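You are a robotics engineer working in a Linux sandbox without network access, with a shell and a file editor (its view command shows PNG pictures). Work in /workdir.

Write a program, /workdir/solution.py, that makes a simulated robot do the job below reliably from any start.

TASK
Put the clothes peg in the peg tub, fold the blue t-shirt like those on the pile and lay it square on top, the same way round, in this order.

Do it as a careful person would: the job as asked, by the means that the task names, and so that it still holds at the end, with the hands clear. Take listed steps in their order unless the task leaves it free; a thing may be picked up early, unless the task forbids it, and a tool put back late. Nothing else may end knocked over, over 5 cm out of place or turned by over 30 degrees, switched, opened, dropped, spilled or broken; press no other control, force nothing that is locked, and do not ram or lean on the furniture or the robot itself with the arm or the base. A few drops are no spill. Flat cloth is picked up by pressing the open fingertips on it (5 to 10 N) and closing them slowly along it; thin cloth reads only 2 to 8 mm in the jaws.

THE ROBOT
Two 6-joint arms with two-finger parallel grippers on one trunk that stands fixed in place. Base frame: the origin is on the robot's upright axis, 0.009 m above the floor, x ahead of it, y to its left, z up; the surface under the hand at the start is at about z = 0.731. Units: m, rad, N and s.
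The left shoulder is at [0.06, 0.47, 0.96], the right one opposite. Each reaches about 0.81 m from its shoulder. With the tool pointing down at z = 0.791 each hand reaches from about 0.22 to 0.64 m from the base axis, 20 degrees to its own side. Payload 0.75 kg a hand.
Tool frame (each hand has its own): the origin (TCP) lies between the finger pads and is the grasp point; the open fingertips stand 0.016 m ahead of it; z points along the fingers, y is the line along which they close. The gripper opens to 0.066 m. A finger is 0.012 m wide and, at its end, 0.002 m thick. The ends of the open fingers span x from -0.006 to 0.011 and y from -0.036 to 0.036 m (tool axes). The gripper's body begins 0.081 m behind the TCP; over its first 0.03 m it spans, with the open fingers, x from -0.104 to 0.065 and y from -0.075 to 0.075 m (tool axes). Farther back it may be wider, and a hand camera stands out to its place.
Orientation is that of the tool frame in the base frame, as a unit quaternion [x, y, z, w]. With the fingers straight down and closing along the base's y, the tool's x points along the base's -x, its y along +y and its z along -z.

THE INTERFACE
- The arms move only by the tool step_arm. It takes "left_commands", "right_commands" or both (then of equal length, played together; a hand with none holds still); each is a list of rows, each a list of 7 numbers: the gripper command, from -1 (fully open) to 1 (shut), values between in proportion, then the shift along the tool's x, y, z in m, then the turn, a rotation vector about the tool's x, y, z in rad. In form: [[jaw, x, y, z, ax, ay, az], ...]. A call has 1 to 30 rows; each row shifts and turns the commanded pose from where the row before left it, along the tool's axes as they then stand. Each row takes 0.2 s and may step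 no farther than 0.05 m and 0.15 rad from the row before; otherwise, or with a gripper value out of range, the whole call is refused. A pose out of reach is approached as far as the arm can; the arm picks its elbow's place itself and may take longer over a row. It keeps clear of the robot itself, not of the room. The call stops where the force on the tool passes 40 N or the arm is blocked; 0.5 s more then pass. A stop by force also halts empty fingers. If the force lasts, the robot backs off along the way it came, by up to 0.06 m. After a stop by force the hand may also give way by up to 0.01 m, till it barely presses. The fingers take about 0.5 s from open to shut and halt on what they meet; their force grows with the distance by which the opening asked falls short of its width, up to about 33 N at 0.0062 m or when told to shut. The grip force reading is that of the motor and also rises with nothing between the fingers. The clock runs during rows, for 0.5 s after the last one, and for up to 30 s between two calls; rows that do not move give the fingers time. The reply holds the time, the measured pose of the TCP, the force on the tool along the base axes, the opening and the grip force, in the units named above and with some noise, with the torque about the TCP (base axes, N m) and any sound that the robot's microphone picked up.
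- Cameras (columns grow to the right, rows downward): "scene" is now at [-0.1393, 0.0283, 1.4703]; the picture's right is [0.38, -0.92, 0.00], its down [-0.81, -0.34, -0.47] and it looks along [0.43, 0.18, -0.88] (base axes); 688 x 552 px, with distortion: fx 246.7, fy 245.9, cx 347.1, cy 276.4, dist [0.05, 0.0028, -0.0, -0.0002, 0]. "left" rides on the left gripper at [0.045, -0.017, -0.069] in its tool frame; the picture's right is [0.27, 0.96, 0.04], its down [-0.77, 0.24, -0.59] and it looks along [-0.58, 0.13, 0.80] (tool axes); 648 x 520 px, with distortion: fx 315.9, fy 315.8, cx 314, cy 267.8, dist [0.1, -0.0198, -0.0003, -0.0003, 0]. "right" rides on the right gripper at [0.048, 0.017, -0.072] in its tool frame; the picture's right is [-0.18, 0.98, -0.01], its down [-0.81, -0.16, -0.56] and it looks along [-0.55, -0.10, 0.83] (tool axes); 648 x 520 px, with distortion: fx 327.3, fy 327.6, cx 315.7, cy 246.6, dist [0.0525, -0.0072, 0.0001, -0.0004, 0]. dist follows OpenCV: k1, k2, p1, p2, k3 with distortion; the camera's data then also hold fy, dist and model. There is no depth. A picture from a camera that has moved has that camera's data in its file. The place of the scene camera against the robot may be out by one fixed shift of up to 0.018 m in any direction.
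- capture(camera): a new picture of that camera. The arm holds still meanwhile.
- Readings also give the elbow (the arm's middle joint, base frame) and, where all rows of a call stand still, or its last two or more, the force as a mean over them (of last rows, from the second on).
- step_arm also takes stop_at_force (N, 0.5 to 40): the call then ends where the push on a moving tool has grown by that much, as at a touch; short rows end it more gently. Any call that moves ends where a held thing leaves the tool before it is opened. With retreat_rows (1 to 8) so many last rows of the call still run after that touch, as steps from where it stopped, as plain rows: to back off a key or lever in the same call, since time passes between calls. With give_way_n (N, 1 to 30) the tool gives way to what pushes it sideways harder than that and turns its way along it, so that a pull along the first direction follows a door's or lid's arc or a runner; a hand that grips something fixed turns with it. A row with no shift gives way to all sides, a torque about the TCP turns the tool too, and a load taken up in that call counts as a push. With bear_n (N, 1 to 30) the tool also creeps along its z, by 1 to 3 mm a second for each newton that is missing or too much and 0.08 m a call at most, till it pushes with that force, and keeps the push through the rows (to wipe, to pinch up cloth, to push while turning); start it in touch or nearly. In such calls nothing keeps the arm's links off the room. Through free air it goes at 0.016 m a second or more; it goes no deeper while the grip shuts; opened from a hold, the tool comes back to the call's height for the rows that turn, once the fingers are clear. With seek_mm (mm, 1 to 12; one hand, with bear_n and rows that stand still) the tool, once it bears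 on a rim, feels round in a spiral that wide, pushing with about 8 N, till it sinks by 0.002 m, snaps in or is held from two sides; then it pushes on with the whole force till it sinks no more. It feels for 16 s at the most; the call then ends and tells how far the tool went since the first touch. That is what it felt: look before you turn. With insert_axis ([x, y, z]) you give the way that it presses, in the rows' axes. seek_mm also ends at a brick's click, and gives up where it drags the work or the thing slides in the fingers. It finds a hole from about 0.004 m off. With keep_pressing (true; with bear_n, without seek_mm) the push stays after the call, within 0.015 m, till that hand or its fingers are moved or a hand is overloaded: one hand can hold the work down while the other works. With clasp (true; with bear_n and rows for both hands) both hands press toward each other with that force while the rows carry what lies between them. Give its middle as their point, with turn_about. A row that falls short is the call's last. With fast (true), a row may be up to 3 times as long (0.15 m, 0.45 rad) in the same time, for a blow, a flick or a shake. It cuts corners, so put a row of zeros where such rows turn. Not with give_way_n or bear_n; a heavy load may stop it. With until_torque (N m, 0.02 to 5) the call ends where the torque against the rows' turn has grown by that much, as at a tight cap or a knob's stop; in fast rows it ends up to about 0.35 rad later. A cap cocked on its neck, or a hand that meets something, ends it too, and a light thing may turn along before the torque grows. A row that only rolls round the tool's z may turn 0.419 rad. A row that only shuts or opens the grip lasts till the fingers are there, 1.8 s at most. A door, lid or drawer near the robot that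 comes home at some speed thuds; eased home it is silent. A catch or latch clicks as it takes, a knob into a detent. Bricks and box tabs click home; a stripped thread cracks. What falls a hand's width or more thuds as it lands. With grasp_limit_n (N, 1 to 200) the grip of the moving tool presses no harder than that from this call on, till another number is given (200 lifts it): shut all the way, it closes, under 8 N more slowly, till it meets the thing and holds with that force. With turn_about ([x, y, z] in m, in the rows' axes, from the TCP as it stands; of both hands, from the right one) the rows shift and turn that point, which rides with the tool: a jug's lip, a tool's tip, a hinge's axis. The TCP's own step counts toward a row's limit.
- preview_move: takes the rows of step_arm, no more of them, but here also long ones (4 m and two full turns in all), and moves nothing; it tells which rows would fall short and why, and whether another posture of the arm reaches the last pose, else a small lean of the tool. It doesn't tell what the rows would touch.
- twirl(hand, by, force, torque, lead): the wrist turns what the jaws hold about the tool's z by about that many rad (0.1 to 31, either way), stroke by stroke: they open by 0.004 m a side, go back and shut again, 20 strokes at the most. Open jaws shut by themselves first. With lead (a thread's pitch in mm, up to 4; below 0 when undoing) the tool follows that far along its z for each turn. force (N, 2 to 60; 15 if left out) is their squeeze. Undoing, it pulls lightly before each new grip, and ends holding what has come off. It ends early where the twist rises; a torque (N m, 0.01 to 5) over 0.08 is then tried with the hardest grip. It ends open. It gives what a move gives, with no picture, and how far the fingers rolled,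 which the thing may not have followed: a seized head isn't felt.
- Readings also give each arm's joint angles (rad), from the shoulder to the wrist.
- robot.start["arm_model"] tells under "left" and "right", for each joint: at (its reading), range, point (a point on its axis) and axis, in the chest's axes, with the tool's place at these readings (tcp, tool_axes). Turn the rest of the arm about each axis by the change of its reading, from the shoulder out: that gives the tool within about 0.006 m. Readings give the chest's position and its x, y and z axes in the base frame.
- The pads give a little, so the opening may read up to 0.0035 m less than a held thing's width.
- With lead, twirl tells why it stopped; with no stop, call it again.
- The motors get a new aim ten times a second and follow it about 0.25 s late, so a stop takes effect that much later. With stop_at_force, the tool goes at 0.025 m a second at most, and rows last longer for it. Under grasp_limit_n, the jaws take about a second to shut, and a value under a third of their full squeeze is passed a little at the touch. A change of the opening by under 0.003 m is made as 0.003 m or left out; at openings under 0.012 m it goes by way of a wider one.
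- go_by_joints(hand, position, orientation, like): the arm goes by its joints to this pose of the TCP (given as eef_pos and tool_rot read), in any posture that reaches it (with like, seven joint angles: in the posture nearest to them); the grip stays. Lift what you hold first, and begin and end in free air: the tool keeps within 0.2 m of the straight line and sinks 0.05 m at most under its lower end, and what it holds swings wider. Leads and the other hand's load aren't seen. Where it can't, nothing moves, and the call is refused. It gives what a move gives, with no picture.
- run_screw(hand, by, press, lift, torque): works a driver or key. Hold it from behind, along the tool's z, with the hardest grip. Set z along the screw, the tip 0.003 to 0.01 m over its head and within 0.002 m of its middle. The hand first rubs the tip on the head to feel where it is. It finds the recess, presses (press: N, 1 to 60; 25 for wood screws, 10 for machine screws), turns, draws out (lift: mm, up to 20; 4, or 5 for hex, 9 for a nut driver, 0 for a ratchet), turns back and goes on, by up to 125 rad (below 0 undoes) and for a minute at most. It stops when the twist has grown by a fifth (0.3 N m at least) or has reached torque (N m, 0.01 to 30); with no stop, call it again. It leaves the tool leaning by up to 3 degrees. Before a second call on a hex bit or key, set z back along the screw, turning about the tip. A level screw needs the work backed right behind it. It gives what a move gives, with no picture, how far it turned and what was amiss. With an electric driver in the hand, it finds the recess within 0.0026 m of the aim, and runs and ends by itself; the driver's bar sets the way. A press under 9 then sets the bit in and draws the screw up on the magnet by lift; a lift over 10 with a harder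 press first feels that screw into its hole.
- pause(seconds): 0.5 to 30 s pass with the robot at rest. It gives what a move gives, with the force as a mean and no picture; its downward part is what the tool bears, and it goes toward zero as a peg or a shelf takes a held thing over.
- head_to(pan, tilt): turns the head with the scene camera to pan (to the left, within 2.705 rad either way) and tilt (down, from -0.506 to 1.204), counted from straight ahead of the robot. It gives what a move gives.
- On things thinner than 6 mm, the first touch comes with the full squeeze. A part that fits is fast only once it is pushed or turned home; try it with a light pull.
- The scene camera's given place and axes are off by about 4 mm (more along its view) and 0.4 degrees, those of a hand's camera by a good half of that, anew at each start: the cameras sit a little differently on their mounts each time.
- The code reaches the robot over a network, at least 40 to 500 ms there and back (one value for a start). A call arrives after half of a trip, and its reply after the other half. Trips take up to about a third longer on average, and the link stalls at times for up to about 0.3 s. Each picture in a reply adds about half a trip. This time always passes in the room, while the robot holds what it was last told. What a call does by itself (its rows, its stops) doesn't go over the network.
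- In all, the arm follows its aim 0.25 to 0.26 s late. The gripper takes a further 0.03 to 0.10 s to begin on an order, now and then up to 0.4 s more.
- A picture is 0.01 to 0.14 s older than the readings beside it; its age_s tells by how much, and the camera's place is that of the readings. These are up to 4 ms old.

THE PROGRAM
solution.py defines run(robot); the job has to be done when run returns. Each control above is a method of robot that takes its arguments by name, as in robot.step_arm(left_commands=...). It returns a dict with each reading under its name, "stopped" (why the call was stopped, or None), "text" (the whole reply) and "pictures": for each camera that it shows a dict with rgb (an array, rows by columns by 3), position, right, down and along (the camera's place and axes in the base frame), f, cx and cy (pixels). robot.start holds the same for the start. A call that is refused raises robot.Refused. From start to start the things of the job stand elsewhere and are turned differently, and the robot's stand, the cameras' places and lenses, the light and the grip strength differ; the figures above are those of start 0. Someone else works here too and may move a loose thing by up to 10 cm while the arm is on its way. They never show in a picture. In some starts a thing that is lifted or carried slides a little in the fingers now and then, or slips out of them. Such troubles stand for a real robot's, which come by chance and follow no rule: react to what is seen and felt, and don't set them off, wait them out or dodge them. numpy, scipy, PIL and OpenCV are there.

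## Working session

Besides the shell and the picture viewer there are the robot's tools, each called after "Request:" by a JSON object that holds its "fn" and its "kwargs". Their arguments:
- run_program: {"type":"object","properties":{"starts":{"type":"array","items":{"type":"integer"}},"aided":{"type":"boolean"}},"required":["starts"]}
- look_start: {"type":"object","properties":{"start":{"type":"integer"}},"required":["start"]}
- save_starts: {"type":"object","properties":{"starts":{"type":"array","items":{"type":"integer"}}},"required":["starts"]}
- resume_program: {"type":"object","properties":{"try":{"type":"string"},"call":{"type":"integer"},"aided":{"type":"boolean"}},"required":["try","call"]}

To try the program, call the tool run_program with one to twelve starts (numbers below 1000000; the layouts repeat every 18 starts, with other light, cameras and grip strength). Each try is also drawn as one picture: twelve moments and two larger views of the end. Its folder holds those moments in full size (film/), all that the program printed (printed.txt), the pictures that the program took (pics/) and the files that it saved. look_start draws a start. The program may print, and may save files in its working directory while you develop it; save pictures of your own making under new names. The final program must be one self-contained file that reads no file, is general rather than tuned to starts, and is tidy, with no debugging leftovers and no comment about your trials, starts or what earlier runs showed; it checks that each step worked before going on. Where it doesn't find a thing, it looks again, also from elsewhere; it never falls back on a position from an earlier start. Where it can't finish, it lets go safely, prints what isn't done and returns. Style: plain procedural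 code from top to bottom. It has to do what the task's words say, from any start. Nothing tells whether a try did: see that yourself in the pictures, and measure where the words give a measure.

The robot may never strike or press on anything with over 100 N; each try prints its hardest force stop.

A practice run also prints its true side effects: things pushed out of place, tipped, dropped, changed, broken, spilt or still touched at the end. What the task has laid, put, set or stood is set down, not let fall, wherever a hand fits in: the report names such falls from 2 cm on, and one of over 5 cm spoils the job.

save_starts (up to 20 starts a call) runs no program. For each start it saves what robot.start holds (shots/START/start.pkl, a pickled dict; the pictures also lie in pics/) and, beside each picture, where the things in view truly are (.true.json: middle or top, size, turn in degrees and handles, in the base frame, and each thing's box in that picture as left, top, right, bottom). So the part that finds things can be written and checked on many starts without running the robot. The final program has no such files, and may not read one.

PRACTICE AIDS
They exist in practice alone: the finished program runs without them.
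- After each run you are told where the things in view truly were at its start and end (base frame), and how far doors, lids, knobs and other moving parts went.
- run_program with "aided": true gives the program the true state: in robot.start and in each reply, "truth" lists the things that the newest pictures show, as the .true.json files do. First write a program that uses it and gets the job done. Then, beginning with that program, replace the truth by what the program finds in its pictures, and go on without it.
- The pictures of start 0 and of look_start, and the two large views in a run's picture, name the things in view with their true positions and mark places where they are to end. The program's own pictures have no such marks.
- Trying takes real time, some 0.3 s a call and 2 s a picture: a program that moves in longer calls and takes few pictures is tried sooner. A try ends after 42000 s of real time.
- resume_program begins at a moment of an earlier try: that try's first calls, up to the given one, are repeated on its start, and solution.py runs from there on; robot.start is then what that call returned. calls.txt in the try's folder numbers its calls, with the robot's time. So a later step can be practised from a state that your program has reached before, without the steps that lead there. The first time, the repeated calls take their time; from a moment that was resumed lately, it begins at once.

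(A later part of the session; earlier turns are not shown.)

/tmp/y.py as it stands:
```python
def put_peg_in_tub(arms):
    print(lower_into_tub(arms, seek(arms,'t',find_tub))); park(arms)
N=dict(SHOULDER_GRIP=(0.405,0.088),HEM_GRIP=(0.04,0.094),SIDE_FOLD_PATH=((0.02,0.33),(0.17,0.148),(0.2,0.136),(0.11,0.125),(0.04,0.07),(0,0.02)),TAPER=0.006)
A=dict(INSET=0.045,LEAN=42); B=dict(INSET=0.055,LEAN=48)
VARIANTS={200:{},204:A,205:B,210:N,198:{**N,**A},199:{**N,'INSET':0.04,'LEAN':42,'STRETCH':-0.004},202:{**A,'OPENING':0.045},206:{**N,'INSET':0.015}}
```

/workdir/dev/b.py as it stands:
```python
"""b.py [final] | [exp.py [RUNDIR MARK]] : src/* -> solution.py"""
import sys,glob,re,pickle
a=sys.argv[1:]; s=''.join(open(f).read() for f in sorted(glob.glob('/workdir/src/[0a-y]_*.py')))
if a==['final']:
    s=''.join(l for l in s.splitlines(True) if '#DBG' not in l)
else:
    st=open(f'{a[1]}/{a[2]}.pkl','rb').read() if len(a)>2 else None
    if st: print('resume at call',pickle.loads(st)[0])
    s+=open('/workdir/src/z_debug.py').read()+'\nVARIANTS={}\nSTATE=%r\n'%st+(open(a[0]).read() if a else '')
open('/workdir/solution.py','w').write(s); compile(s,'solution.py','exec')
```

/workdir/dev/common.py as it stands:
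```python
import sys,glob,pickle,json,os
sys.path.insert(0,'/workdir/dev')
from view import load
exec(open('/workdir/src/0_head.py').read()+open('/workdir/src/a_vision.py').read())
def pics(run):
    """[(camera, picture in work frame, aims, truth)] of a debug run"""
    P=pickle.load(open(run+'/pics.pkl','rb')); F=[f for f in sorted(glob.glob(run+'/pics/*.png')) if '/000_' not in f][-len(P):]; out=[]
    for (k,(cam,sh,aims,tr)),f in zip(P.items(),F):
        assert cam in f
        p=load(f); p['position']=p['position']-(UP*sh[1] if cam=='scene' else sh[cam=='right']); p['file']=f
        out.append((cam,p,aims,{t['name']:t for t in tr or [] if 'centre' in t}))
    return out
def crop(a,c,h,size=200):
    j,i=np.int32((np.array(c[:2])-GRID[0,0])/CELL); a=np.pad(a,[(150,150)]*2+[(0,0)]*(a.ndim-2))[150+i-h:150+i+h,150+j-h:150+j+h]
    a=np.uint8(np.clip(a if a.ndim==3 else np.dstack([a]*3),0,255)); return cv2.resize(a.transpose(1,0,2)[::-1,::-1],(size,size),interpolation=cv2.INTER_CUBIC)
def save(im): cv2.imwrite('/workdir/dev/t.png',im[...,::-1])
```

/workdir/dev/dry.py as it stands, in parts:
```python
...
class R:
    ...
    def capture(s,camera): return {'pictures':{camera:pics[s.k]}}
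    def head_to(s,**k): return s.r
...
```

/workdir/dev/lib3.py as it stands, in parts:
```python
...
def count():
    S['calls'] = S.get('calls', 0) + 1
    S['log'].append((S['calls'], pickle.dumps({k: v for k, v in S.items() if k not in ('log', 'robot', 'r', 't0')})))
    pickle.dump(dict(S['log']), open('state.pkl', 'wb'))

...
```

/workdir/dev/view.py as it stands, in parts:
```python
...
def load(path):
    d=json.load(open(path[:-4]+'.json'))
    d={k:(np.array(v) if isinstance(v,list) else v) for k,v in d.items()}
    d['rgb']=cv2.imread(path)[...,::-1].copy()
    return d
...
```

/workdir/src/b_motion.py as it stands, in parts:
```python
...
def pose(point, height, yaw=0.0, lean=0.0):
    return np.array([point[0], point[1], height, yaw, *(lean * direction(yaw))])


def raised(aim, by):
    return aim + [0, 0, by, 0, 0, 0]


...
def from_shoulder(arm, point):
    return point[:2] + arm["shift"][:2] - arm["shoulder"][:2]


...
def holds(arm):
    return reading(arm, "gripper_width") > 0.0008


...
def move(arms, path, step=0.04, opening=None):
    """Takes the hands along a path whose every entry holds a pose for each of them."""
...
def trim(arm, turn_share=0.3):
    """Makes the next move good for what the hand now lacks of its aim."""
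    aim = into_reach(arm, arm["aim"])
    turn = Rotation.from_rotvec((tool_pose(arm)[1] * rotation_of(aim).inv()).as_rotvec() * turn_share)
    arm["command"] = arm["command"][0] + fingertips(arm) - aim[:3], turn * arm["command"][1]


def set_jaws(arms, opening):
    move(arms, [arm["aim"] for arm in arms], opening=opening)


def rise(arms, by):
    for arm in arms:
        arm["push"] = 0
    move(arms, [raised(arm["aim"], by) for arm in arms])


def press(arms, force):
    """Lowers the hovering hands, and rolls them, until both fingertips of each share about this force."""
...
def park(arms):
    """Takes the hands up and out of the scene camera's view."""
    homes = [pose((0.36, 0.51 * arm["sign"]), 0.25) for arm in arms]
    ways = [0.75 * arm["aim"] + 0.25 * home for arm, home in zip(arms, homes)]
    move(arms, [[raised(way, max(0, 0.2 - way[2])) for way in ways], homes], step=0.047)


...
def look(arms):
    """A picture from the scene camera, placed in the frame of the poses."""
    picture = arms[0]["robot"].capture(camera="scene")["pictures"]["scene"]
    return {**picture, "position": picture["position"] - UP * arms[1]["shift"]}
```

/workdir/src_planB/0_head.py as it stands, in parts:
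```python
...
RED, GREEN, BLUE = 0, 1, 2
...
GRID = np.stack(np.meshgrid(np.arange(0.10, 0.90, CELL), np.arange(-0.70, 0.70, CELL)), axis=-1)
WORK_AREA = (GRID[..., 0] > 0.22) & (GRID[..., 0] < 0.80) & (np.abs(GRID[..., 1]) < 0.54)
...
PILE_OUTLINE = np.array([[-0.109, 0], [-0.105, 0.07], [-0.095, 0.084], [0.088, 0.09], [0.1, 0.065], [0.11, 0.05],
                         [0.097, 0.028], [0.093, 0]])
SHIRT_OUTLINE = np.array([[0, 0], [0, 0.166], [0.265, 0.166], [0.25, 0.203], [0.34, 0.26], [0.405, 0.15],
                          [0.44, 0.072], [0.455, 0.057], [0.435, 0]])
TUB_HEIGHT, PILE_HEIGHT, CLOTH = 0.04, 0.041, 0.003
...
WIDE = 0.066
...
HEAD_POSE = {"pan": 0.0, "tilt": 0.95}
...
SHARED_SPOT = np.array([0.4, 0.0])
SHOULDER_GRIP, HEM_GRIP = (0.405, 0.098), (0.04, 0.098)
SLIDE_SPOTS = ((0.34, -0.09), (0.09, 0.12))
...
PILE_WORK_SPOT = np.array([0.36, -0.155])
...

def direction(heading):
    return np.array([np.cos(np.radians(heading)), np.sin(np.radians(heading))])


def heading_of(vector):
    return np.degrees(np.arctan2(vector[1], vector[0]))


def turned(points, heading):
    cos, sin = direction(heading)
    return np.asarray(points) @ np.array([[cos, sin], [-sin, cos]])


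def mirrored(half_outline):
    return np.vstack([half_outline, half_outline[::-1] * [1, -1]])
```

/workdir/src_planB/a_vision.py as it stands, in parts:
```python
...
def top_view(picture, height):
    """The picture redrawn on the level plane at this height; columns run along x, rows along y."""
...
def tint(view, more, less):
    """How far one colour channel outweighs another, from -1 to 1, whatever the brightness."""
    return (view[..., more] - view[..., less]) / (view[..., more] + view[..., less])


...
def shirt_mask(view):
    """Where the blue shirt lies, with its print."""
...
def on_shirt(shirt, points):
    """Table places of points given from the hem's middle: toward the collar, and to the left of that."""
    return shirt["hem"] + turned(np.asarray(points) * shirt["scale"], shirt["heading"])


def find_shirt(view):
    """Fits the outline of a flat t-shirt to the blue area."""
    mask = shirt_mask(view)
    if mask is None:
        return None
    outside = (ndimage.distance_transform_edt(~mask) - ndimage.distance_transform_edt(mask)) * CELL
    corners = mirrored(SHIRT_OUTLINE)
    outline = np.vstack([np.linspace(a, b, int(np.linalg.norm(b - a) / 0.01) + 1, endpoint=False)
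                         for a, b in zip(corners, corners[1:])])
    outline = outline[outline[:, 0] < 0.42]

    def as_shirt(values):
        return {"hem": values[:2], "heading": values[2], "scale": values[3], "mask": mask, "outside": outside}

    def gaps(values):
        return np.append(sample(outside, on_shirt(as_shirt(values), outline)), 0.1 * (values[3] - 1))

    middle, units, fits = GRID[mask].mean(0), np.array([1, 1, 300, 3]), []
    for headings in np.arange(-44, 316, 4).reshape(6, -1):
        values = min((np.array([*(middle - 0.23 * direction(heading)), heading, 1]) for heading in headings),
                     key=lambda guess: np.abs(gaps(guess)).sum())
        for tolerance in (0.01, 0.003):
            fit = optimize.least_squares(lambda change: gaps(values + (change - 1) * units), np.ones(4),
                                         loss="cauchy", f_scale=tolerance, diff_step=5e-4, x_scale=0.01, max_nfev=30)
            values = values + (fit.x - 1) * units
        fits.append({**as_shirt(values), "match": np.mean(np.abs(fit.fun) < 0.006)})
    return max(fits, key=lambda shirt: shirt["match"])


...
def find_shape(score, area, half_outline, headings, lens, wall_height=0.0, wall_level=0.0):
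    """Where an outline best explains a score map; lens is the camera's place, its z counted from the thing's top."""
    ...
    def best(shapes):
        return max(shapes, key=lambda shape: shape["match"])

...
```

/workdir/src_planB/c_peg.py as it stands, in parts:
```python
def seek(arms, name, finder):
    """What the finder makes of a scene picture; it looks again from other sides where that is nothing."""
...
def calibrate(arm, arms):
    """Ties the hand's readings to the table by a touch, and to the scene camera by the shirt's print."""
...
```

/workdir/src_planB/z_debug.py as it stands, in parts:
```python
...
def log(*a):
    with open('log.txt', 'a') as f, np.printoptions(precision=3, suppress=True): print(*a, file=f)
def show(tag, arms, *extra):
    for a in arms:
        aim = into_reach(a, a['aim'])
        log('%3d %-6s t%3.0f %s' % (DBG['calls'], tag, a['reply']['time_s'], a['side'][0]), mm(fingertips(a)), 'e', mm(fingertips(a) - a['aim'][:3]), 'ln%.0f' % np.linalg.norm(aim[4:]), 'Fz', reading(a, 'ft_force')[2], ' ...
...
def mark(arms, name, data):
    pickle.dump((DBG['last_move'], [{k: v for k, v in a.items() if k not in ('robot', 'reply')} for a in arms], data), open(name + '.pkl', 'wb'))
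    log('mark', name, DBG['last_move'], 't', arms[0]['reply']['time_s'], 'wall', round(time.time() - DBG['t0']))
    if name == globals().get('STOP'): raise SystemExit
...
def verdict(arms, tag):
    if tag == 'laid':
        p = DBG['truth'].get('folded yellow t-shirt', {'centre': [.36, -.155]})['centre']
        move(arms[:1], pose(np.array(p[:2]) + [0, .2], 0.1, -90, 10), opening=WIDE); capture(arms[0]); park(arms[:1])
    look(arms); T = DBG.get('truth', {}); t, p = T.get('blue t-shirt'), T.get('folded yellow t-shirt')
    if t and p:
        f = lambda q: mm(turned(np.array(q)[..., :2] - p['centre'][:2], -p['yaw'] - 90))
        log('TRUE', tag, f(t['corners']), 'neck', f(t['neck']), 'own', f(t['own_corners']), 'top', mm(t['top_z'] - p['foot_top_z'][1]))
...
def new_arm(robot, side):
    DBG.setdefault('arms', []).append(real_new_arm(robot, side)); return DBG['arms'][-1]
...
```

View /workdir/dev/t.png

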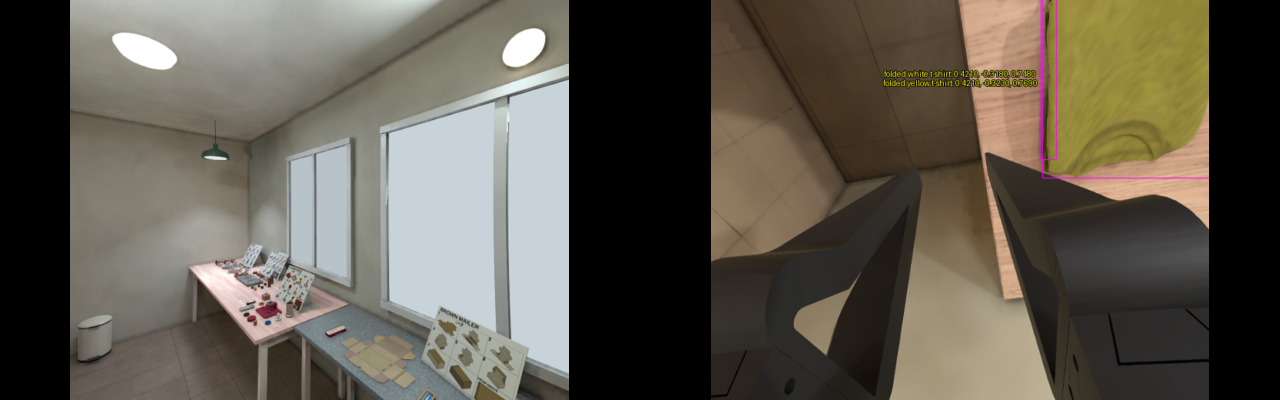

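```bash
cd /workdir
cat > src/d_fold.py <<'E'

# ---------------------------------------------------------------- the pile

def push_pose(pile, goal):
    """Where two fingertips meet the side of the pile's lowest shirt to slide it toward a place, and their way."""
    way = goal - pile["middle"]
    inward = pile["heading"] + 90 * np.sign(turned(way, -pile["heading"])[1])
    slant = np.clip((heading_of(way) - inward + 180) % 360 - 180, -MOST_SLANT, MOST_SLANT)
    course = direction(inward + slant)
    contact = pile["middle"] - course * PILE_WIDTH / 2 / np.cos(np.radians(slant))
    return pose(contact, PUSH_HEIGHT, inward, PUSH_LEAN), course, way @ course


def push_pile(arm, pile, goal):
    """Slides the pile sideways toward a place, as far as the hand reaches."""
    contact, course, length = push_pose(pile, goal)
    path = contact + np.outer(np.linspace(-0.04, length, int(length / 0.05) + 3), [*course, 0, 0, 0, 0])
    move([arm], [raised(path[0], 0.16), raised(path[0], 0.02)], opening=WIDE)
    for aim in path:
        if np.linalg.norm(from_shoulder(arm, aim)) < 0.69:
            trim(arm)
            move([arm], aim, step=0.017)
            show("push", [arm])  #DBG
    away = arm["aim"] - [*(0.03 * direction(contact[3])), -0.01, 0, 0, 0]
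    move([arm], [away, raised(away, 0.14)])
    park([arm])


def work_spot(left, pile):
    """The nearest place for the pile in which the left hand reaches beyond its right edge."""
    _, course, _ = push_pose(pile, PILE_WORK_SPOT)
    spots = pile["middle"] + np.outer(np.arange(0, 0.5, 0.005), course)
    farthest = turned((0.06, -0.12), pile["heading"])
    return min(spots, key=lambda spot: max(np.linalg.norm(from_shoulder(left, spot + farthest)), WORK_REACH))


# ---------------------------------------------------------------- the shirt

def pinch(arms, aims, opening, force):
    """Presses the open fingertips on the cloth and closes them, trying again where they stay empty."""
    move(arms, [[raised(aim, height) for aim in aims] for height in (0.09, 0.03)], opening=opening)
    hands = arms
    for _ in range(4):
        press(hands, force)
        set_jaws(hands, 0)
        show("close", hands)  #DBG
        for arm in hands:
            arm["push"] = 0
        move(hands, [raised(arm["aim"], 0.022) for arm in hands], step=0.01)
        show("raise", hands)  #DBG
        hands = [arm for arm in hands if not holds(arm)]
        if not hands:
            return
        force += 1.5
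        set_jaws(hands, opening)
    raise RuntimeError("the cloth could not be pinched up")


def carry(arms, path, step=0.035):
    move(arms, path, step=step)
    show("carry", arms)  #DBG
    if not all(holds(arm) for arm in arms):
        raise RuntimeError("the t-shirt slipped out of a hand")


def hands_on_line(middle, half, height, heading, leans=(0, 0), roll=0):
    """Poses of the left and the right hand at the ends of a line, closing across it."""
    ends = (middle + side * half * direction(heading) for side in (1, -1))
    return np.array([pose(end, height, heading, lean) + [0, 0, 0, 0, *(roll * direction(heading - 90))]
                     for end, lean in zip(ends, leans)])


def let_go(arms):
    set_jaws(arms, RELEASE)
    apart = 0.02 * direction(arms[0]["aim"][3])
    move(arms, [arm["aim"] + [*(arm["sign"] * apart + 0.03 * direction(arm["aim"][3] + 90) * (ROLL > 0)), 0.08, 0, 0, 0] for arm in arms], step=0.025)
    park(arms)


def fold_in_half(arms, shirt, edge):
    """Lifts the shirt by its middle, turns it a quarter round and lays it down with the collar half on top."""
    middle, heading, half = on_shirt(shirt, (HALF_FOLD, 0)), shirt["heading"] - 90, HALF_FOLD_GRIP
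    move(arms, hands_on_line(middle, half + 0.03, 0.18, heading))
    pinch(arms, hands_on_line(middle, half, 0, heading), 0.045, 9)
    half += 0.002
    way_down = [hands_on_line(edge + [0, back], half, height, 0) for back, height in HALF_FOLD_PATH]
    carry(arms, [hands_on_line(middle, half, 0.29, heading), hands_on_line(edge + [0, 0.1], half, 0.3, 20), way_down[0]])
    carry(arms, way_down[1:], 0.025)
    set_jaws(arms, 0.03)
    rise(arms, 0.07)
    park(arms)


def fold_sides_onto_pile(arms, shirt, pile):
    """Hangs the halved shirt from a side's fold line and lays it to and fro on the pile, so both sides end below."""
    at_shoulder, at_fold = on_shirt(shirt, [(2 * HALF_FOLD - A_IN, A_ACROSS), (HALF_FOLD + B_IN, B_ACROSS)])
    middle, heading = (at_shoulder + at_fold) / 2, heading_of(at_shoulder - at_fold)
    half = np.linalg.norm(at_shoulder - at_fold) / 2
    move(arms, hands_on_line(middle, half + 0.05, 0.18, heading, (-5, 22)))
    pinch(arms, hands_on_line(middle, half, 0, heading, (-5, 22)), OPENING, 11)
    half += STRETCH

    def over_pile(across, height, roll=0, extra=(0, 0)):
        point = pile["middle"] + turned((ALONG, across), pile["heading"])
        poses = hands_on_line(point, half, PILE_HEIGHT + height, pile["heading"] + SKEW, (0, 33), roll)
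        poses[1, :3] += [*turned((0, extra[0]), pile["heading"]), extra[1]]
        poses[1, :3] = poses[0, :3] + 2 * half * (poses[1, :3] - poses[0, :3]) / np.linalg.norm(poses[1, :3] - poses[0, :3])
        return poses

    carry(arms, [hands_on_line(middle, half, 0.06, heading, (-5, 22)),
                 hands_on_line(middle + [0.04, -0.01], half, 0.26, heading, (0, 28)),
                 hands_on_line(middle + [0.07, -0.04], half, 0.41, 65, (0, 33)), over_pile(0.07, 0.37)])
    carry(arms, [over_pile(*place) for place in DOWN], 0.025)
    verdict(arms, "rev")  #DBG
    carry(arms, [over_pile(*place) for place in BACK], 0.025)
    verdict(arms, "held")  #DBG
    let_go(arms)


def fold_shirt(arms):
    left, right = arms
    home = seek(arms, "pile", find_pile)
    shirt = seek(arms, "blue t-shirt", lambda picture: find_shirt(picture, SHIRT_OUTLINE))
    spot = work_spot(left, home)
    edge = np.array([0.39, (spot + turned(mirrored(PILE_OUTLINE), home["heading"]))[:, 1].max() + 0.035])
    log("shirt", shirt["hem"].round(3), *(round(shirt[k], 2) for k in ("heading", "scale", "match")), "spot", spot, "edge", edge)  #DBG
    fold_in_half(arms, shirt, edge)
    push_pile(right, seek(arms, "pile", find_pile), spot)
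    mark(arms, "half", home)  #DBG
    lay_on_pile(arms, home)


def lay_on_pile(arms, home):
    left, right = arms
    pile = seek(arms, "pile", find_pile)
    shirt = seek(arms, "blue t-shirt", lambda picture: find_shirt(picture, halved_outline()))
    log("pile", pile["middle"].round(3), pile["heading"], "home", home["middle"].round(3), home["heading"])  #DBG
    log("halved", on_shirt(shirt, (0.435, 0)), *(round(shirt[k], 2) for k in ("heading", "scale", "match")), DBG.get("truth", {}).get("blue t-shirt", {}).get("neck"))  #DBG
    fold_sides_onto_pile(arms, shirt, pile)
    verdict(arms, 'laid')  #DBG
    mark(arms, "laid", (home, pile))  #DBG
    packet = seek(arms, "folded t-shirt", find_packet)
    offset, twist = turned(pile["middle"] - packet["middle"], -packet["heading"]), pile["heading"] - packet["heading"]
    push_pile(left, pile, home["middle"])
    packet = seek(arms, "folded t-shirt", find_packet)
    pile = {"middle": packet["middle"] + turned(offset, packet["heading"]), "heading": packet["heading"] + twist}
    push_pile(right, pile, home["middle"] + [np.clip(0.325 - home["middle"][0], 0, 0.015), 0])
    verdict(arms, 'end')  #DBG


def run(robot):
    arms = [new_arm(robot, "left"), new_arm(robot, "right")]
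    try:
        robot.head_to(**HEAD_POSE)
        park(arms)
        for arm in arms[::-1]:
            calibrate(arm, arms)
            park([arm])
        put_peg_in_tub(arms)
        mark(arms, "peg", None)  #DBG
        fold_shirt(arms)
    except RuntimeError as trouble:
        print("Not done:", trouble)
        log("FAILED", trouble)  #DBG
E
python3 - <<'E'
def sub(f,a,b):
    s=open(f).read(); assert s.count(a)==1,(f,a,s.count(a)); open(f,'w').write(s.replace(a,b))
s=open('src/0_head.py').read()
i,j=s.index('SHOULDER_GRIP, HEM'),s.index('def direction')
s=s[:i]+'''PILE_WORK_SPOT = np.array([0.335, -0.11])
PILE_WIDTH = 0.189
PUSH_HEIGHT, PUSH_LEAN, MOST_SLANT = 0.009, 28, 25
WORK_REACH = 0.775
HALF_FOLD, HALF_FOLD_GRIP = 0.205, 0.14
HALF_FOLD_PATH = ((0.225, 0.29), (0.225, 0.235), (0.19, 0.19), (0.14, 0.175), (0.08, 0.13), (0.03, 0.07), (0, 0.02))
A_IN, A_ACROSS, B_IN, B_ACROSS = 0.025, 0.098, 0.036, 0.1
OPENING, STRETCH, RELEASE, ALONG, SKEW, ROLL = 0.055, 0.002, 0.03, -0.012, 0, 0
DOWN = ((0.05, 0.33), (-0.1, 0.165), (-0.12, 0.155))
BACK = ((-0.04, 0.135), (0.03, 0.075), (0.068, 0.028))


'''+s[j:]
open('src/0_head.py','w').write(s)
sub('src/a_vision.py','''def find_shirt(view):
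    """Fits the outline of a flat t-shirt to the blue area."""
    mask = shirt_mask(view)
''','''def halved_outline():
    return np.array([[HALF_FOLD + 0.006, 0], [HALF_FOLD + 0.006, 0.16], [0.25, 0.166], [0.265, 0.2], [0.31, 0.21],
                     [0.36, 0.166], [2 * HALF_FOLD, 0.164], [2 * HALF_FOLD, 0.135], *SHIRT_OUTLINE[-3:]])


def find_shirt(picture, half_outline):
    """Fits the outline of the flat or the halved t-shirt to the blue area."""
    mask = shirt_mask(top_view(picture, CLOTH))
''')
sub('src/a_vision.py','corners = mirrored(SHIRT_OUTLINE)','corners = mirrored(half_outline)')
sub('src/a_vision.py','''    outline = outline[outline[:, 0] < 0.42]
''','')
sub('src/a_vision.py','middle - 0.23 * direction(heading)','middle - along * direction(heading)')
sub('src/a_vision.py','''    for headings in np.arange(-44''','''    along = (corners[:, 0].min() + corners[:, 0].max()) / 2 - 0.005
    for headings in np.arange(-44''')
open('src/a_vision.py','a').write('''
def find_packet(picture):
    """The folded blue shirt on the pile."""
    blueness = np.clip(tint(top_view(picture, PILE_HEIGHT + 0.02), BLUE, RED), -0.1, 0.2)
    mask = shirt_mask(top_view(picture, PILE_HEIGHT + 0.02))
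    return None if mask is None else find_shape(np.float32(mask), WORK_AREA, PILE_OUTLINE, range(-42, 43, 6), picture["position"])

''')
s=open('src/z_debug.py').read()
i,j=s.index("    if tag == 'laid':"),s.index("    look(arms); T =")
s=s[:i]+'''    if tag == 'laid':
        p = np.array(DBG['truth'].get('folded yellow t-shirt', {'centre': [.36, -.11]})['centre'][:2])
        move(arms, [pose(p + [-.02, .17], 0.1, -90, 25), pose(p + [-.02, -.17], 0.1, 90, 25)], opening=WIDE); capture(arms[0]); capture(arms[1]); park(arms)
'''+s[j:]
open('src/z_debug.py','w').write(s)
E
cat > /tmp/t.py <<'E'
exec(open('/workdir/dev/common.py').read())
HALF_FOLD=.215
for run in sorted(glob.glob('/workdir/runs/023*')):
    P=[p for p in pics(run) if p[0]=='scene' and p[1]['along'][2]<-.3]
    o=[]
    for p,O in ((P[-7],SHIRT_OUTLINE),(P[-5],halved_outline())):
        s=find_shirt(p[1],O); T=p[3]['blue t-shirt']
        o+=[np.int32(1000*(on_shirt(s,(.435,0))-T['neck'][:2])),round(s['heading']),round(s['scale'],2),round(s['match'],2)]
    print(run[-3:],*o,find_packet(P[-2][1])['match'])
E
python3 /tmp/t.py
cat > /tmp/x.py <<'E'
R=dict(ROLL=30,BACK=((-0.04,0.135),(0.03,0.075,20),(0.068,0.025,30)))
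HI=dict(DOWN=((0.05,0.33),(-0.1,0.165,0,(-0.01,0.025)),(-0.12,0.155,0,(-0.01,0.03))),BACK=((-0.04,0.135,0,(0,0.025)),(0.03,0.075,0,(0.01,0.02)),(0.068,0.028,0,(0.01,0))))
LO=dict(DOWN=((0.05,0.33),(-0.1,0.165,0,(-0.02,-0.01)),(-0.12,0.14,0,(-0.05,-0.03))))
PULL=dict(ROLL=30,BACK=((-0.04,0.135),(0.04,0.08,10,(0.01,0)),(0.08,0.05,25,(0.02,0)),(0.07,0.025,30)))
VARIANTS={236:{},240:R,241:HI,246:LO,234:PULL,235:{**R,'B_ACROSS':.112},245:{**R,'OPENING':.045},248:{**HI,'B_IN':.05}}
E
cat /tmp/e.py /tmp/x.py > /tmp/y.py; python3 dev/b.py /tmp/y.py; python3 dev/dry.py runs/019_start121 | tail -12 | cut -c1-150; python3 dev/b.py /tmp/x.py; cat /tmp/e.py
```

```text
    ! drawn in left [ 0.41  -0.258  0.069 -4.     0.    -0.   ]
    ! drawn in left [ 0.415 -0.258  0.089 -4.     0.     0.   ]
    ! drawn in left [ 0.42  -0.259  0.109 -4.     0.     0.   ]
    ! drawn in left [ 0.425 -0.259  0.129 -4.     0.     0.   ]
    ! drawn in left [ 0.43  -0.259  0.149 -4.     0.     0.   ]
    ! drawn in left [ 0.43  -0.259  0.149 -4.     0.     0.   ]
mark laid 83 t 120.29999999999998 wall 5
    ! looking again for folded t-shirt
    ! looking again for folded t-shirt
FAILED the folded t-shirt was not found
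end wall 6

def put_peg_in_tub(arms):
    print(lower_into_tub(arms, seek(arms,'t',find_tub))); park(arms)Traceback (most recent call last):
  File "/tmp/t.py", line 9, in <module>
    print(run[-3:],*o,find_packet(P[-2][1])['match'])
                      ~~~~~~~~~~~~~~~~~~~~~^^^^^^^^^
TypeError: 'NoneType' object is not subscriptable
```

```bash
cd /workdir && python3 - <<'E'
s=open('src/a_vision.py').read()
i=s.index('def find_packet')
s=s[:i]+'''def find_packet(picture):
    """The folded blue shirt on the pile: the middle, heading and size of the rectangle that it fills best."""
    mask = shirt_mask(top_view(picture, PILE_HEIGHT + 0.015))
    if mask is None:
        return None
    heading = min(range(-45, 45), key=lambda turn: np.ptp(np.percentile(turned(GRID[mask], -turn), [2, 98], axis=0), axis=0).prod())
    low, high = np.percentile(turned(GRID[mask], -heading), [0.3, 99.7], axis=0)
    return {"middle": turned((low + high) / 2, heading), "heading": heading, "size": high - low}

'''
open('src/a_vision.py','w').write(s)
E
sed -i "s/find_packet(P\[-2\]\[1\])\['match'\]/find_packet(P[-2][1])['size'].round(3)/" /tmp/t.py; python3 /tmp/t.py;  python3 dev/b.py /tmp/y.py; python3 dev/dry.py runs/019_start121 | grep -v drawn | tail -4 | cut -c1-150; python3 dev/b.py /tmp/x.py
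```

```text
216 [ 2 -2] 184 0.98 0.72 [ 0 -3] 89 0.97 0.62 [0.204 0.176]
217 [-6  0] 187 0.98 0.62 [-16   6] 89 0.97 0.63 [0.221 0.183]
218 [2 2] 181 0.99 0.96 [ 6 11] 90 1.0 0.59 [0.196 0.177]
219 [-1  1] 184 0.99 0.71 [ 1 -8] 91 0.99 0.65 [0.191 0.18 ]
221 [-58 -27] 175 0.98 0.68 [-3  0] 90 0.97 0.57 [0.217 0.176]
222 [-4 -8] 176 0.98 0.9 [  2 -11] 91 0.98 0.62 [0.204 0.164]
223 [2 5] 184 0.99 0.84 [0 0] 90 0.99 0.71 [0.2   0.178]
228 [-5  0] 183 1.01 0.88 [-7  1] 88 1.0 0.66 [0.214 0.184]
halved [ 0.378 -0.06 ] 249.8 1.28 0.25 None
mark laid 83 t 120.29999999999998 wall 5
end wall 5
```

Request:
{"fn": "run_program", "kwargs": {"starts": [236,240,241,246,234,235,245,248], "aided": true}}

```text
start 236: the program ran to its end; ended at 232 s after 126 calls; force stops 0; side effects: none; picture: runs/024_start236/film.png
truly, at the start (base frame, m): clothes peg middle [0.546, -0.133, 0.743], turned 3.0 degrees; peg tub top [0.541, 0.366, 0.739], turned -102.0 degrees; blue t-shirt middle [0.437, 0.065, 0.737], its own corners (two of the hem, then the upper outer ends) [[0.673, -0.096, 0.737], [0.666, 0.237, 0.737], [0.318, 0.315, 0.738], [0.328, -0.189, 0.738]], the middle of its top edge [0.235, 0.061, 0.737], 100% lying open; oil bottle middle [0.385, 0.476, 0.79], turned -104.0 degrees; peg tub middle [0.541, 0.366, 0.754], turned -102.0 degrees; vinegar bottle middle [0.465, 0.481, 0.79], turned -73.0 degrees; shaker cap middle [0.246, 0.43, 0.745], turned -131.0 degrees; folded yellow t-shirt middle [0.37, -0.349, 0.766], turned -97.0 degrees; folded white t-shirt middle [0.368, -0.351, 0.745], turned -100.0 degrees; shaker cap middle [0.224, 0.555, 0.745], turned -72.0 degrees; red cap middle [0.538, 0.557, 0.746], turned -97.0 degrees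; cruet stand middle [0.378, 0.609, 0.809], turned -89.0 degrees; pepper shaker middle [0.256, 0.617, 0.763], turned -100.0 degrees
truly, at the end (base frame, m): blue t-shirt middle [0.364, -0.351, 0.791], its own corners (two of the hem, then the upper outer ends) [[0.448, -0.333, 0.778], [0.451, -0.382, 0.781], [0.442, -0.339, 0.78], [0.367, -0.382, 0.795]], the middle of its top edge [0.477, -0.37, 0.778], 29% lying open; folded yellow t-shirt middle [0.369, -0.354, 0.766], turned -103.0 degrees; folded white t-shirt middle [0.37, -0.358, 0.745], turned -103.0 degrees

start 240: the program ran to its end; ended at 205 s after 141 calls; force stops 0; side effects: none; picture: runs/024_start240/film.png
truly, at the start (base frame, m): clothes peg middle [0.554, -0.206, 0.743], turned 8.0 degrees; peg tub top [0.588, 0.268, 0.738], turned -111.0 degrees; blue t-shirt middle [0.446, 0.02, 0.736], its own corners (two of the hem, then the upper outer ends) [[0.664, -0.163, 0.736], [0.689, 0.169, 0.736], [0.351, 0.281, 0.737], [0.312, -0.222, 0.737]], the middle of its top edge [0.243, 0.036, 0.736], 100% lying open; folded yellow t-shirt middle [0.366, -0.365, 0.765], turned -94.0 degrees; folded white t-shirt middle [0.364, -0.362, 0.744], turned -97.0 degrees; oil bottle middle [0.404, 0.397, 0.788], turned -90.0 degrees; shaker cap middle [0.282, 0.401, 0.744], turned -75.0 degrees; vinegar bottle middle [0.507, 0.378, 0.788], turned -96.0 degrees; peg tub middle [0.588, 0.268, 0.754], turned -111.0 degrees
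truly, at the end (base frame, m): blue t-shirt middle [0.376, -0.378, 0.79], its own corners (two of the hem, then the upper outer ends) [[0.447, -0.344, 0.777], [0.461, -0.397, 0.78], [0.428, -0.352, 0.777], [0.41, -0.413, 0.793]], the middle of its top edge [0.491, -0.353, 0.773], 29% lying open; folded yellow t-shirt middle [0.375, -0.386, 0.765], turned -85.0 degrees; folded white t-shirt middle [0.375, -0.359, 0.744], turned -92.0 degrees

start 241: the program ran to its end; ended at 210 s after 136 calls; force stops 0; side effects: none; picture: runs/024_start241/film.png
truly, at the start (base frame, m): clothes peg middle [0.531, -0.106, 0.747], turned -3.0 degrees; peg tub top [0.492, 0.349, 0.743], turned -72.0 degrees; blue t-shirt middle [0.413, 0.095, 0.741], its own corners (two of the hem, then the upper outer ends) [[0.656, -0.054, 0.74], [0.632, 0.278, 0.741], [0.28, 0.339, 0.742], [0.317, -0.165, 0.742]], the middle of its top edge [0.211, 0.081, 0.74], 100% lying open; peg tub middle [0.492, 0.349, 0.758], turned -72.0 degrees; oil bottle middle [0.293, 0.474, 0.795], turned -75.0 degrees; vinegar bottle middle [0.393, 0.504, 0.795], turned -79.0 degrees; shaker cap middle [0.236, 0.525, 0.749], turned -75.0 degrees; red cap middle [0.494, 0.567, 0.75], turned -41.0 degrees; cruet stand middle [0.33, 0.63, 0.814], turned -76.0 degrees; folded yellow t-shirt middle [0.49, -0.296, 0.77], turned -76.0 degrees; folded white t-shirt middle [0.489, -0.287, 0.749], turned -79.0 degrees
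truly, at the end (base frame, m): blue t-shirt middle [0.463, -0.296, 0.792], its own corners (two of the hem, then the upper outer ends) [[0.543, -0.245, 0.782], [0.529, -0.295, 0.785], [0.512, -0.267, 0.782], [0.488, -0.318, 0.795]], the middle of its top edge [0.584, -0.28, 0.782], 31% lying open; folded yellow t-shirt middle [0.487, -0.297, 0.77], turned -79.0 degrees; folded white t-shirt middle [0.488, -0.288, 0.749], turned -79.0 degrees

start 246: the program ran to its end; ended at 238 s after 128 calls; force stops 0; side effects: none; picture: runs/024_start246/film.png
truly, at the start (base frame, m): clothes peg middle [0.462, -0.138, 0.746], turned 12.0 degrees; peg tub top [0.472, 0.372, 0.742], turned -57.0 degrees; blue t-shirt middle [0.41, 0.064, 0.74], its own corners (two of the hem, then the upper outer ends) [[0.65, -0.091, 0.74], [0.634, 0.242, 0.74], [0.284, 0.311, 0.741], [0.308, -0.193, 0.741]], the middle of its top edge [0.208, 0.055, 0.74], 100% lying open; peg tub middle [0.472, 0.372, 0.759], turned -57.0 degrees; oil bottle middle [0.323, 0.46, 0.788], turned -103.0 degrees; vinegar bottle middle [0.427, 0.47, 0.788], turned -69.0 degrees; folded yellow t-shirt middle [0.421, -0.323, 0.769], turned -84.0 degrees; folded white t-shirt middle [0.421, -0.318, 0.748], turned -87.0 degrees
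truly, at the end (base frame, m): blue t-shirt middle [0.432, -0.339, 0.791], its own corners (two of the hem, then the upper outer ends) [[0.489, -0.29, 0.785], [0.512, -0.35, 0.785], [0.477, -0.311, 0.781], [0.474, -0.358, 0.793]], the middle of its top edge [0.55, -0.29, 0.777], 34% lying open; folded yellow t-shirt middle [0.435, -0.331, 0.769], turned -81.0 degrees; folded white t-shirt middle [0.434, -0.314, 0.748], turned -80.0 degrees

start 234: the program ran to its end; ended at 201 s after 133 calls; force stops 0; side effects: none; picture: runs/024_start234/film.png
truly, at the start (base frame, m): clothes peg middle [0.473, -0.148, 0.739], turned -20.0 degrees; peg tub top [0.525, 0.372, 0.735], turned -113.0 degrees; blue t-shirt middle [0.422, 0.097, 0.734], its own corners (two of the hem, then the upper outer ends) [[0.66, -0.057, 0.733], [0.641, 0.274, 0.733], [0.289, 0.337, 0.733], [0.39, -0.059, 0.757]], the middle of its top edge [0.221, 0.079, 0.733], 100% lying open; peg tub middle [0.525, 0.372, 0.752], turned -113.0 degrees; vinegar bottle middle [0.403, 0.491, 0.787], turned -99.0 degrees; oil bottle middle [0.29, 0.473, 0.787], turned -74.0 degrees; folded yellow t-shirt middle [0.413, -0.313, 0.762], turned -79.0 degrees; folded white t-shirt middle [0.412, -0.306, 0.741], turned -82.0 degrees; shaker cap middle [0.227, 0.518, 0.741], turned -61.0 degrees
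truly, at the end (base frame, m): blue t-shirt middle [0.397, -0.283, 0.775], its own corners (two of the hem, then the upper outer ends) [[0.462, -0.226, 0.774], [0.498, -0.342, 0.776], [0.46, -0.291, 0.774], [0.407, -0.299, 0.774]], the middle of its top edge [0.513, -0.243, 0.764], 32% lying open; folded yellow t-shirt middle [0.405, -0.322, 0.762], turned -85.0 degrees; folded white t-shirt middle [0.41, -0.318, 0.741], turned -84.0 degrees

start 235: the program ran to its end; ended at 222 s after 140 calls; force stops 0; side effects: none; picture: runs/024_start235/film.png
truly, at the start (base frame, m): clothes peg middle [0.644, -0.111, 0.742], turned 12.0 degrees; peg tub top [0.457, 0.377, 0.737], turned -50.0 degrees; blue t-shirt middle [0.414, 0.082, 0.736], its own corners (two of the hem, then the upper outer ends) [[0.658, -0.051, 0.735], [0.618, 0.278, 0.735], [0.378, 0.163, 0.748], [0.321, -0.174, 0.735]], the middle of its top edge [0.213, 0.07, 0.735], 95% lying open; folded yellow t-shirt middle [0.395, -0.312, 0.764], turned -77.0 degrees; folded white t-shirt middle [0.394, -0.304, 0.743], turned -79.0 degrees; vinegar bottle middle [0.372, 0.475, 0.786], turned -89.0 degrees; peg tub middle [0.457, 0.377, 0.752], turned -50.0 degrees; oil bottle middle [0.283, 0.422, 0.786], turned -77.0 degrees; red cap middle [0.425, 0.536, 0.744], turned -118.0 degrees; green cap middle [0.441, 0.643, 0.744], turned -104.0 degrees; cruet stand middle [0.3, 0.626, 0.804], turned -84.0 degrees
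truly, at the end (base frame, m): blue t-shirt middle [0.39, -0.302, 0.788], its own corners (two of the hem, then the upper outer ends) [[0.433, -0.231, 0.776], [0.473, -0.278, 0.781], [0.45, -0.25, 0.776], [0.366, -0.305, 0.776]], the middle of its top edge [0.502, -0.26, 0.775], 31% lying open; folded yellow t-shirt middle [0.395, -0.296, 0.764], turned -71.0 degrees; folded white t-shirt middle [0.395, -0.282, 0.743], turned -75.0 degrees

start 245: the program ran to its end; ended at 244 s after 139 calls; force stops 1, the hardest at 40 N; side effects: none; picture: runs/024_start245/film.png
truly, at the start (base frame, m): clothes peg middle [0.557, -0.247, 0.756], turned -19.0 degrees; peg tub top [0.514, 0.291, 0.752], turned -111.0 degrees; blue t-shirt middle [0.417, -0.033, 0.751], its own corners (two of the hem, then the upper outer ends) [[0.638, -0.214, 0.75], [0.568, -0.014, 0.775], [0.324, 0.23, 0.751], [0.287, -0.273, 0.75]], the middle of its top edge [0.218, -0.015, 0.75], 99% lying open; oil bottle middle [0.366, 0.344, 0.804], turned -129.0 degrees; vinegar bottle middle [0.442, 0.38, 0.804], turned -94.0 degrees; peg tub middle [0.514, 0.291, 0.769], turned -111.0 degrees; shaker cap middle [0.251, 0.384, 0.758], turned -48.0 degrees; red cap middle [0.514, 0.405, 0.759], turned -51.0 degrees; shaker cap middle [0.292, 0.463, 0.758], turned -94.0 degrees; cruet stand middle [0.436, 0.523, 0.823], turned -106.0 degrees; folded yellow t-shirt middle [0.383, -0.418, 0.779], turned -74.0 degrees; pepper shaker middle [0.263, 0.515, 0.776], turned -88.0 degrees; folded white t-shirt middle [0.381, -0.414, 0.758], turned -76.0 degrees; salt shaker middle [0.296, 0.565, 0.776], turned -100.0 degrees; green cap middle [0.571, 0.53, 0.759], turned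 -92.0 degrees
truly, at the end (base frame, m): blue t-shirt middle [0.389, -0.409, 0.808], its own corners (two of the hem, then the upper outer ends) [[0.46, -0.362, 0.806], [0.398, -0.345, 0.791], [0.44, -0.376, 0.798], [0.418, -0.443, 0.815]], the middle of its top edge [0.501, -0.354, 0.79], 27% lying open; folded white t-shirt middle [0.388, -0.394, 0.758], turned -66.0 degrees; folded yellow t-shirt middle [0.394, -0.392, 0.779], turned -64.0 degrees
Not done: an arm could not go its way

start 248: the program ran to its end; ended at 127 s after 84 calls; force stops 1, the hardest at 59 N; side effects: tee pile was pushed out of place; picture: runs/024_start248/film.png
truly, at the start (base frame, m): clothes peg middle [0.481, -0.272, 0.752], turned -9.0 degrees; peg tub top [0.555, 0.27, 0.747], turned -105.0 degrees; blue t-shirt middle [0.423, -0.048, 0.747], its own corners (two of the hem, then the upper outer ends) [[0.635, -0.234, 0.745], [0.67, 0.098, 0.745], [0.299, 0.167, 0.745], [0.28, -0.279, 0.746]], the middle of its top edge [0.228, -0.018, 0.745], 98% lying open; oil bottle middle [0.366, 0.331, 0.798], turned -41.0 degrees; shaker cap middle [0.289, 0.361, 0.753], turned -102.0 degrees; folded yellow t-shirt middle [0.315, -0.41, 0.775], turned -106.0 degrees; folded white t-shirt middle [0.313, -0.411, 0.753], turned -108.0 degrees; peg tub middle [0.555, 0.27, 0.763], turned -105.0 degrees; vinegar bottle middle [0.528, 0.374, 0.798], turned -111.0 degrees; shaker cap middle [0.314, 0.466, 0.753], turned -110.0 degrees; red cap middle [0.576, 0.422, 0.754], turned -44.0 degrees; pepper shaker middle [0.299, 0.522, 0.771], turned -139.0 degrees
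truly, at the end (base frame, m): clothes peg middle [0.551, 0.267, 0.756], turned 169.0 degrees; peg tub top [0.555, 0.27, 0.747], turned -105.0 degrees; blue t-shirt middle [0.394, 0.118, 0.75], its own corners (two of the hem, then the upper outer ends) [[0.229, 0.206, 0.745], [0.538, 0.194, 0.752], [0.56, 0.141, 0.744], [0.225, 0.169, 0.746]], the middle of its top edge [0.393, 0.24, 0.745], 53% lying open; folded yellow t-shirt middle [0.362, -0.235, 0.775], turned -107.0 degrees; folded white t-shirt middle [0.36, -0.24, 0.753], turned -107.0 degrees; pepper shaker middle [0.299, 0.522, 0.771], turned -139.0 degrees; salt shaker middle [0.328, 0.596, 0.771], turned -103.0 degrees; shaker cap middle [0.314, 0.466, 0.753], turned -110.0 degrees; cruet stand middle [0.435, 0.504, 0.816], turned -96.0 degrees; oil bottle middle [0.366, 0.331, 0.798], turned -41.0 degrees; shaker cap middle [0.289, 0.361, 0.753], turned -102.0 degrees; vinegar bottle middle [0.528, 0.374, 0.798], turned -111.0 degrees; red cap middle [0.576, 0.422, 0.754], turned -44.0 degrees; peg tub middle [0.555, 0.27, 0.763], turned -105.0 degrees; napkin middle [0.489, 0.815, 0.746], its own corners [[0.336, 1.012, 0.747], [0.296, 0.671, 0.746], [0.634, 0.625, 0.748], [0.674, 0.966, 0.746]], 100% lying open
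Not done: an arm could not go its way
```

```bash
cd /workdir && cat > dev/v.py <<'E'
"""v.py RUNPREFIX.. : per run: halved, rev, held, laid, close-ups"""
exec(open('/workdir/dev/common.py').read())
S=int(os.environ.get('S',200)); rows=[]
for run in sorted(sum([glob.glob('/workdir/runs/'+a+'*') for a in sys.argv[1:]],[])):
    P=pics(run); K=list(pickle.load(open(run+'/pics.pkl','rb'))); mk=lambda n:pickle.load(open(f'{run}/{n}.pkl','rb'))[0] if os.path.exists(f'{run}/{n}.pkl') else None
    a=mk('half') or 0; b=mk('laid')
    if b is None: continue
    sc=[(k,p) for k,p in zip(K,P) if p[0]=='scene' and p[1]['along'][2]<-.3]
    post=[p for k,p in sc if k>a]; last=[p for k,p in sc if k>b]; lf=[p for k,p in zip(K,P) if p[0]!='scene' and k>a]
    def packet(p):
        v=top_view(p[1],.055); m=shirt_mask(v); return crop(v,GRID[m].mean(0) if m is not None else [.4,-.2],80,S)
    r=[crop(top_view(post[0][1],.003),[.4,.03],130,S),packet(last[0])]+[cv2.resize(p[1]['rgb'][:330,50:600][::-1,::-1] if 0 else p[1]['rgb'][:330,50:600],(S*5//3,S)) for p in lf[-2:]]
    r=np.hstack(r); r=np.ascontiguousarray(np.pad(r,((0,0),(0,max(0,S*int(os.environ.get('N',16))//3+1-r.shape[1])),(0,0)))); cv2.putText(r,run.split('start')[-1],(4,16),0,.55,(255,255,255),2); rows.append(r)
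C=int(os.environ.get('C',1)); rows+=[0*rows[0]]*(-len(rows)%C)
save(np.vstack([np.hstack(rows[i:i+C]) for i in range(0,len(rows),C)]))
E
python3 dev/v.py 024; for d in runs/024*; do echo $d $(grep -E "raise|carry" $d/log.txt | sed 's/.* w //' | tail -8| tr '\n' ' ') $(grep -c '    !' $d/log.txt); grep -E "TRUE laid" $d/log.txt | sed 's/own.*top/top/'; done; grep -h -B3 -A1 'force on the tool' runs/024*/log.txt | cut -c1-130
```

```text
runs/024_start234 6.2 6.2 6.0 6.0 5.8 6.0 5.8 6.0 2
TRUE laid [[-77, -75], [112, -69], [92, 141], [-115, 124]] neck [114, 69] top 38
runs/024_start235 5.6 7.8 5.6 7.6 5.6 7.6 5.6 7.6 2
TRUE laid [[-106, -75], [121, -102], [116, 55], [-113, 94]] neck [113, 1] top 40
runs/024_start236 6.2 6.0 6.0 5.8 6.0 5.8 5.8 5.8 0
TRUE laid [[113, -100], [88, 94], [-112, 86], [-111, -61]] neck [107, 10] top 44
runs/024_start240 6.5 7.0 6.2 6.5 6.2 6.5 5.9 6.2 0
TRUE laid [[-79, -79], [129, -78], [98, 118], [-107, 87]] neck [118, 24] top 46
runs/024_start241 7.6 5.6 7.3 5.6 7.3 5.6 7.3 5.6 0
TRUE laid [[-132, -65], [86, -91], [86, 103], [-113, 105]] neck [98, -2] top 37
runs/024_start245 5.3 4.4 5.1 4.2 5.1 4.2 5.1 4.0 3
TRUE laid [[-113, -81], [122, -81], [97, 74], [-107, 66]] neck [113, -13] top 51
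runs/024_start246 6.6 6.6 6.6 6.6 6.6 6.6 6.3 6.6 0
TRUE laid [[-71, -125], [130, -93], [91, 117], [-119, 82]] neck [121, 22] top 38
runs/024_start248 3.3 3.4 3.2 3.3 3.2 3.2 1
133 push   t236 r [323, -208, 13] e [0, 4, 4] ln28 Fz 1.8 mx0.03 w 66.0
134 push   t237 r [334, -243, 15] e [1, 8, 6] ln28 Fz 7.9 mx0.31 w 66.0
135 push   t238 r [346, -279, 16] e [2, 12, 7] ln28 Fz 14.7 mx0.28 w 66.0
    ! 136 stopped in row 3 (right hand): the force on the tool passed its limit at 40 N (the readings are from after the stop); th
136 !      t240 r [352, -303, 16] e [-2, 27, 7] ln28 Fz 1.2 mx-0.04 w 66.0
--
 78 push   t120 r [310, -414, 9] e [0, 0, 0] ln28 Fz -1.0 mx-0.04 w 66.0
 79 push   t121 r [313, -371, 9] e [0, 0, 0] ln28 Fz -1.3 mx-0.02 w 66.0
 80 push   t122 r [321, -328, 11] e [5, 0, 2] ln28 Fz 0.4 mx0.00 w 66.0
    ! 81 stopped in row 3 (right hand): the force on the tool passed its limit at 59 N (the readings are from after the stop); the
 81 !      t124 r [318, -302, 7] e [-2, -17, -2] ln28 Fz 0.7 mx-0.03 w 66.0
```

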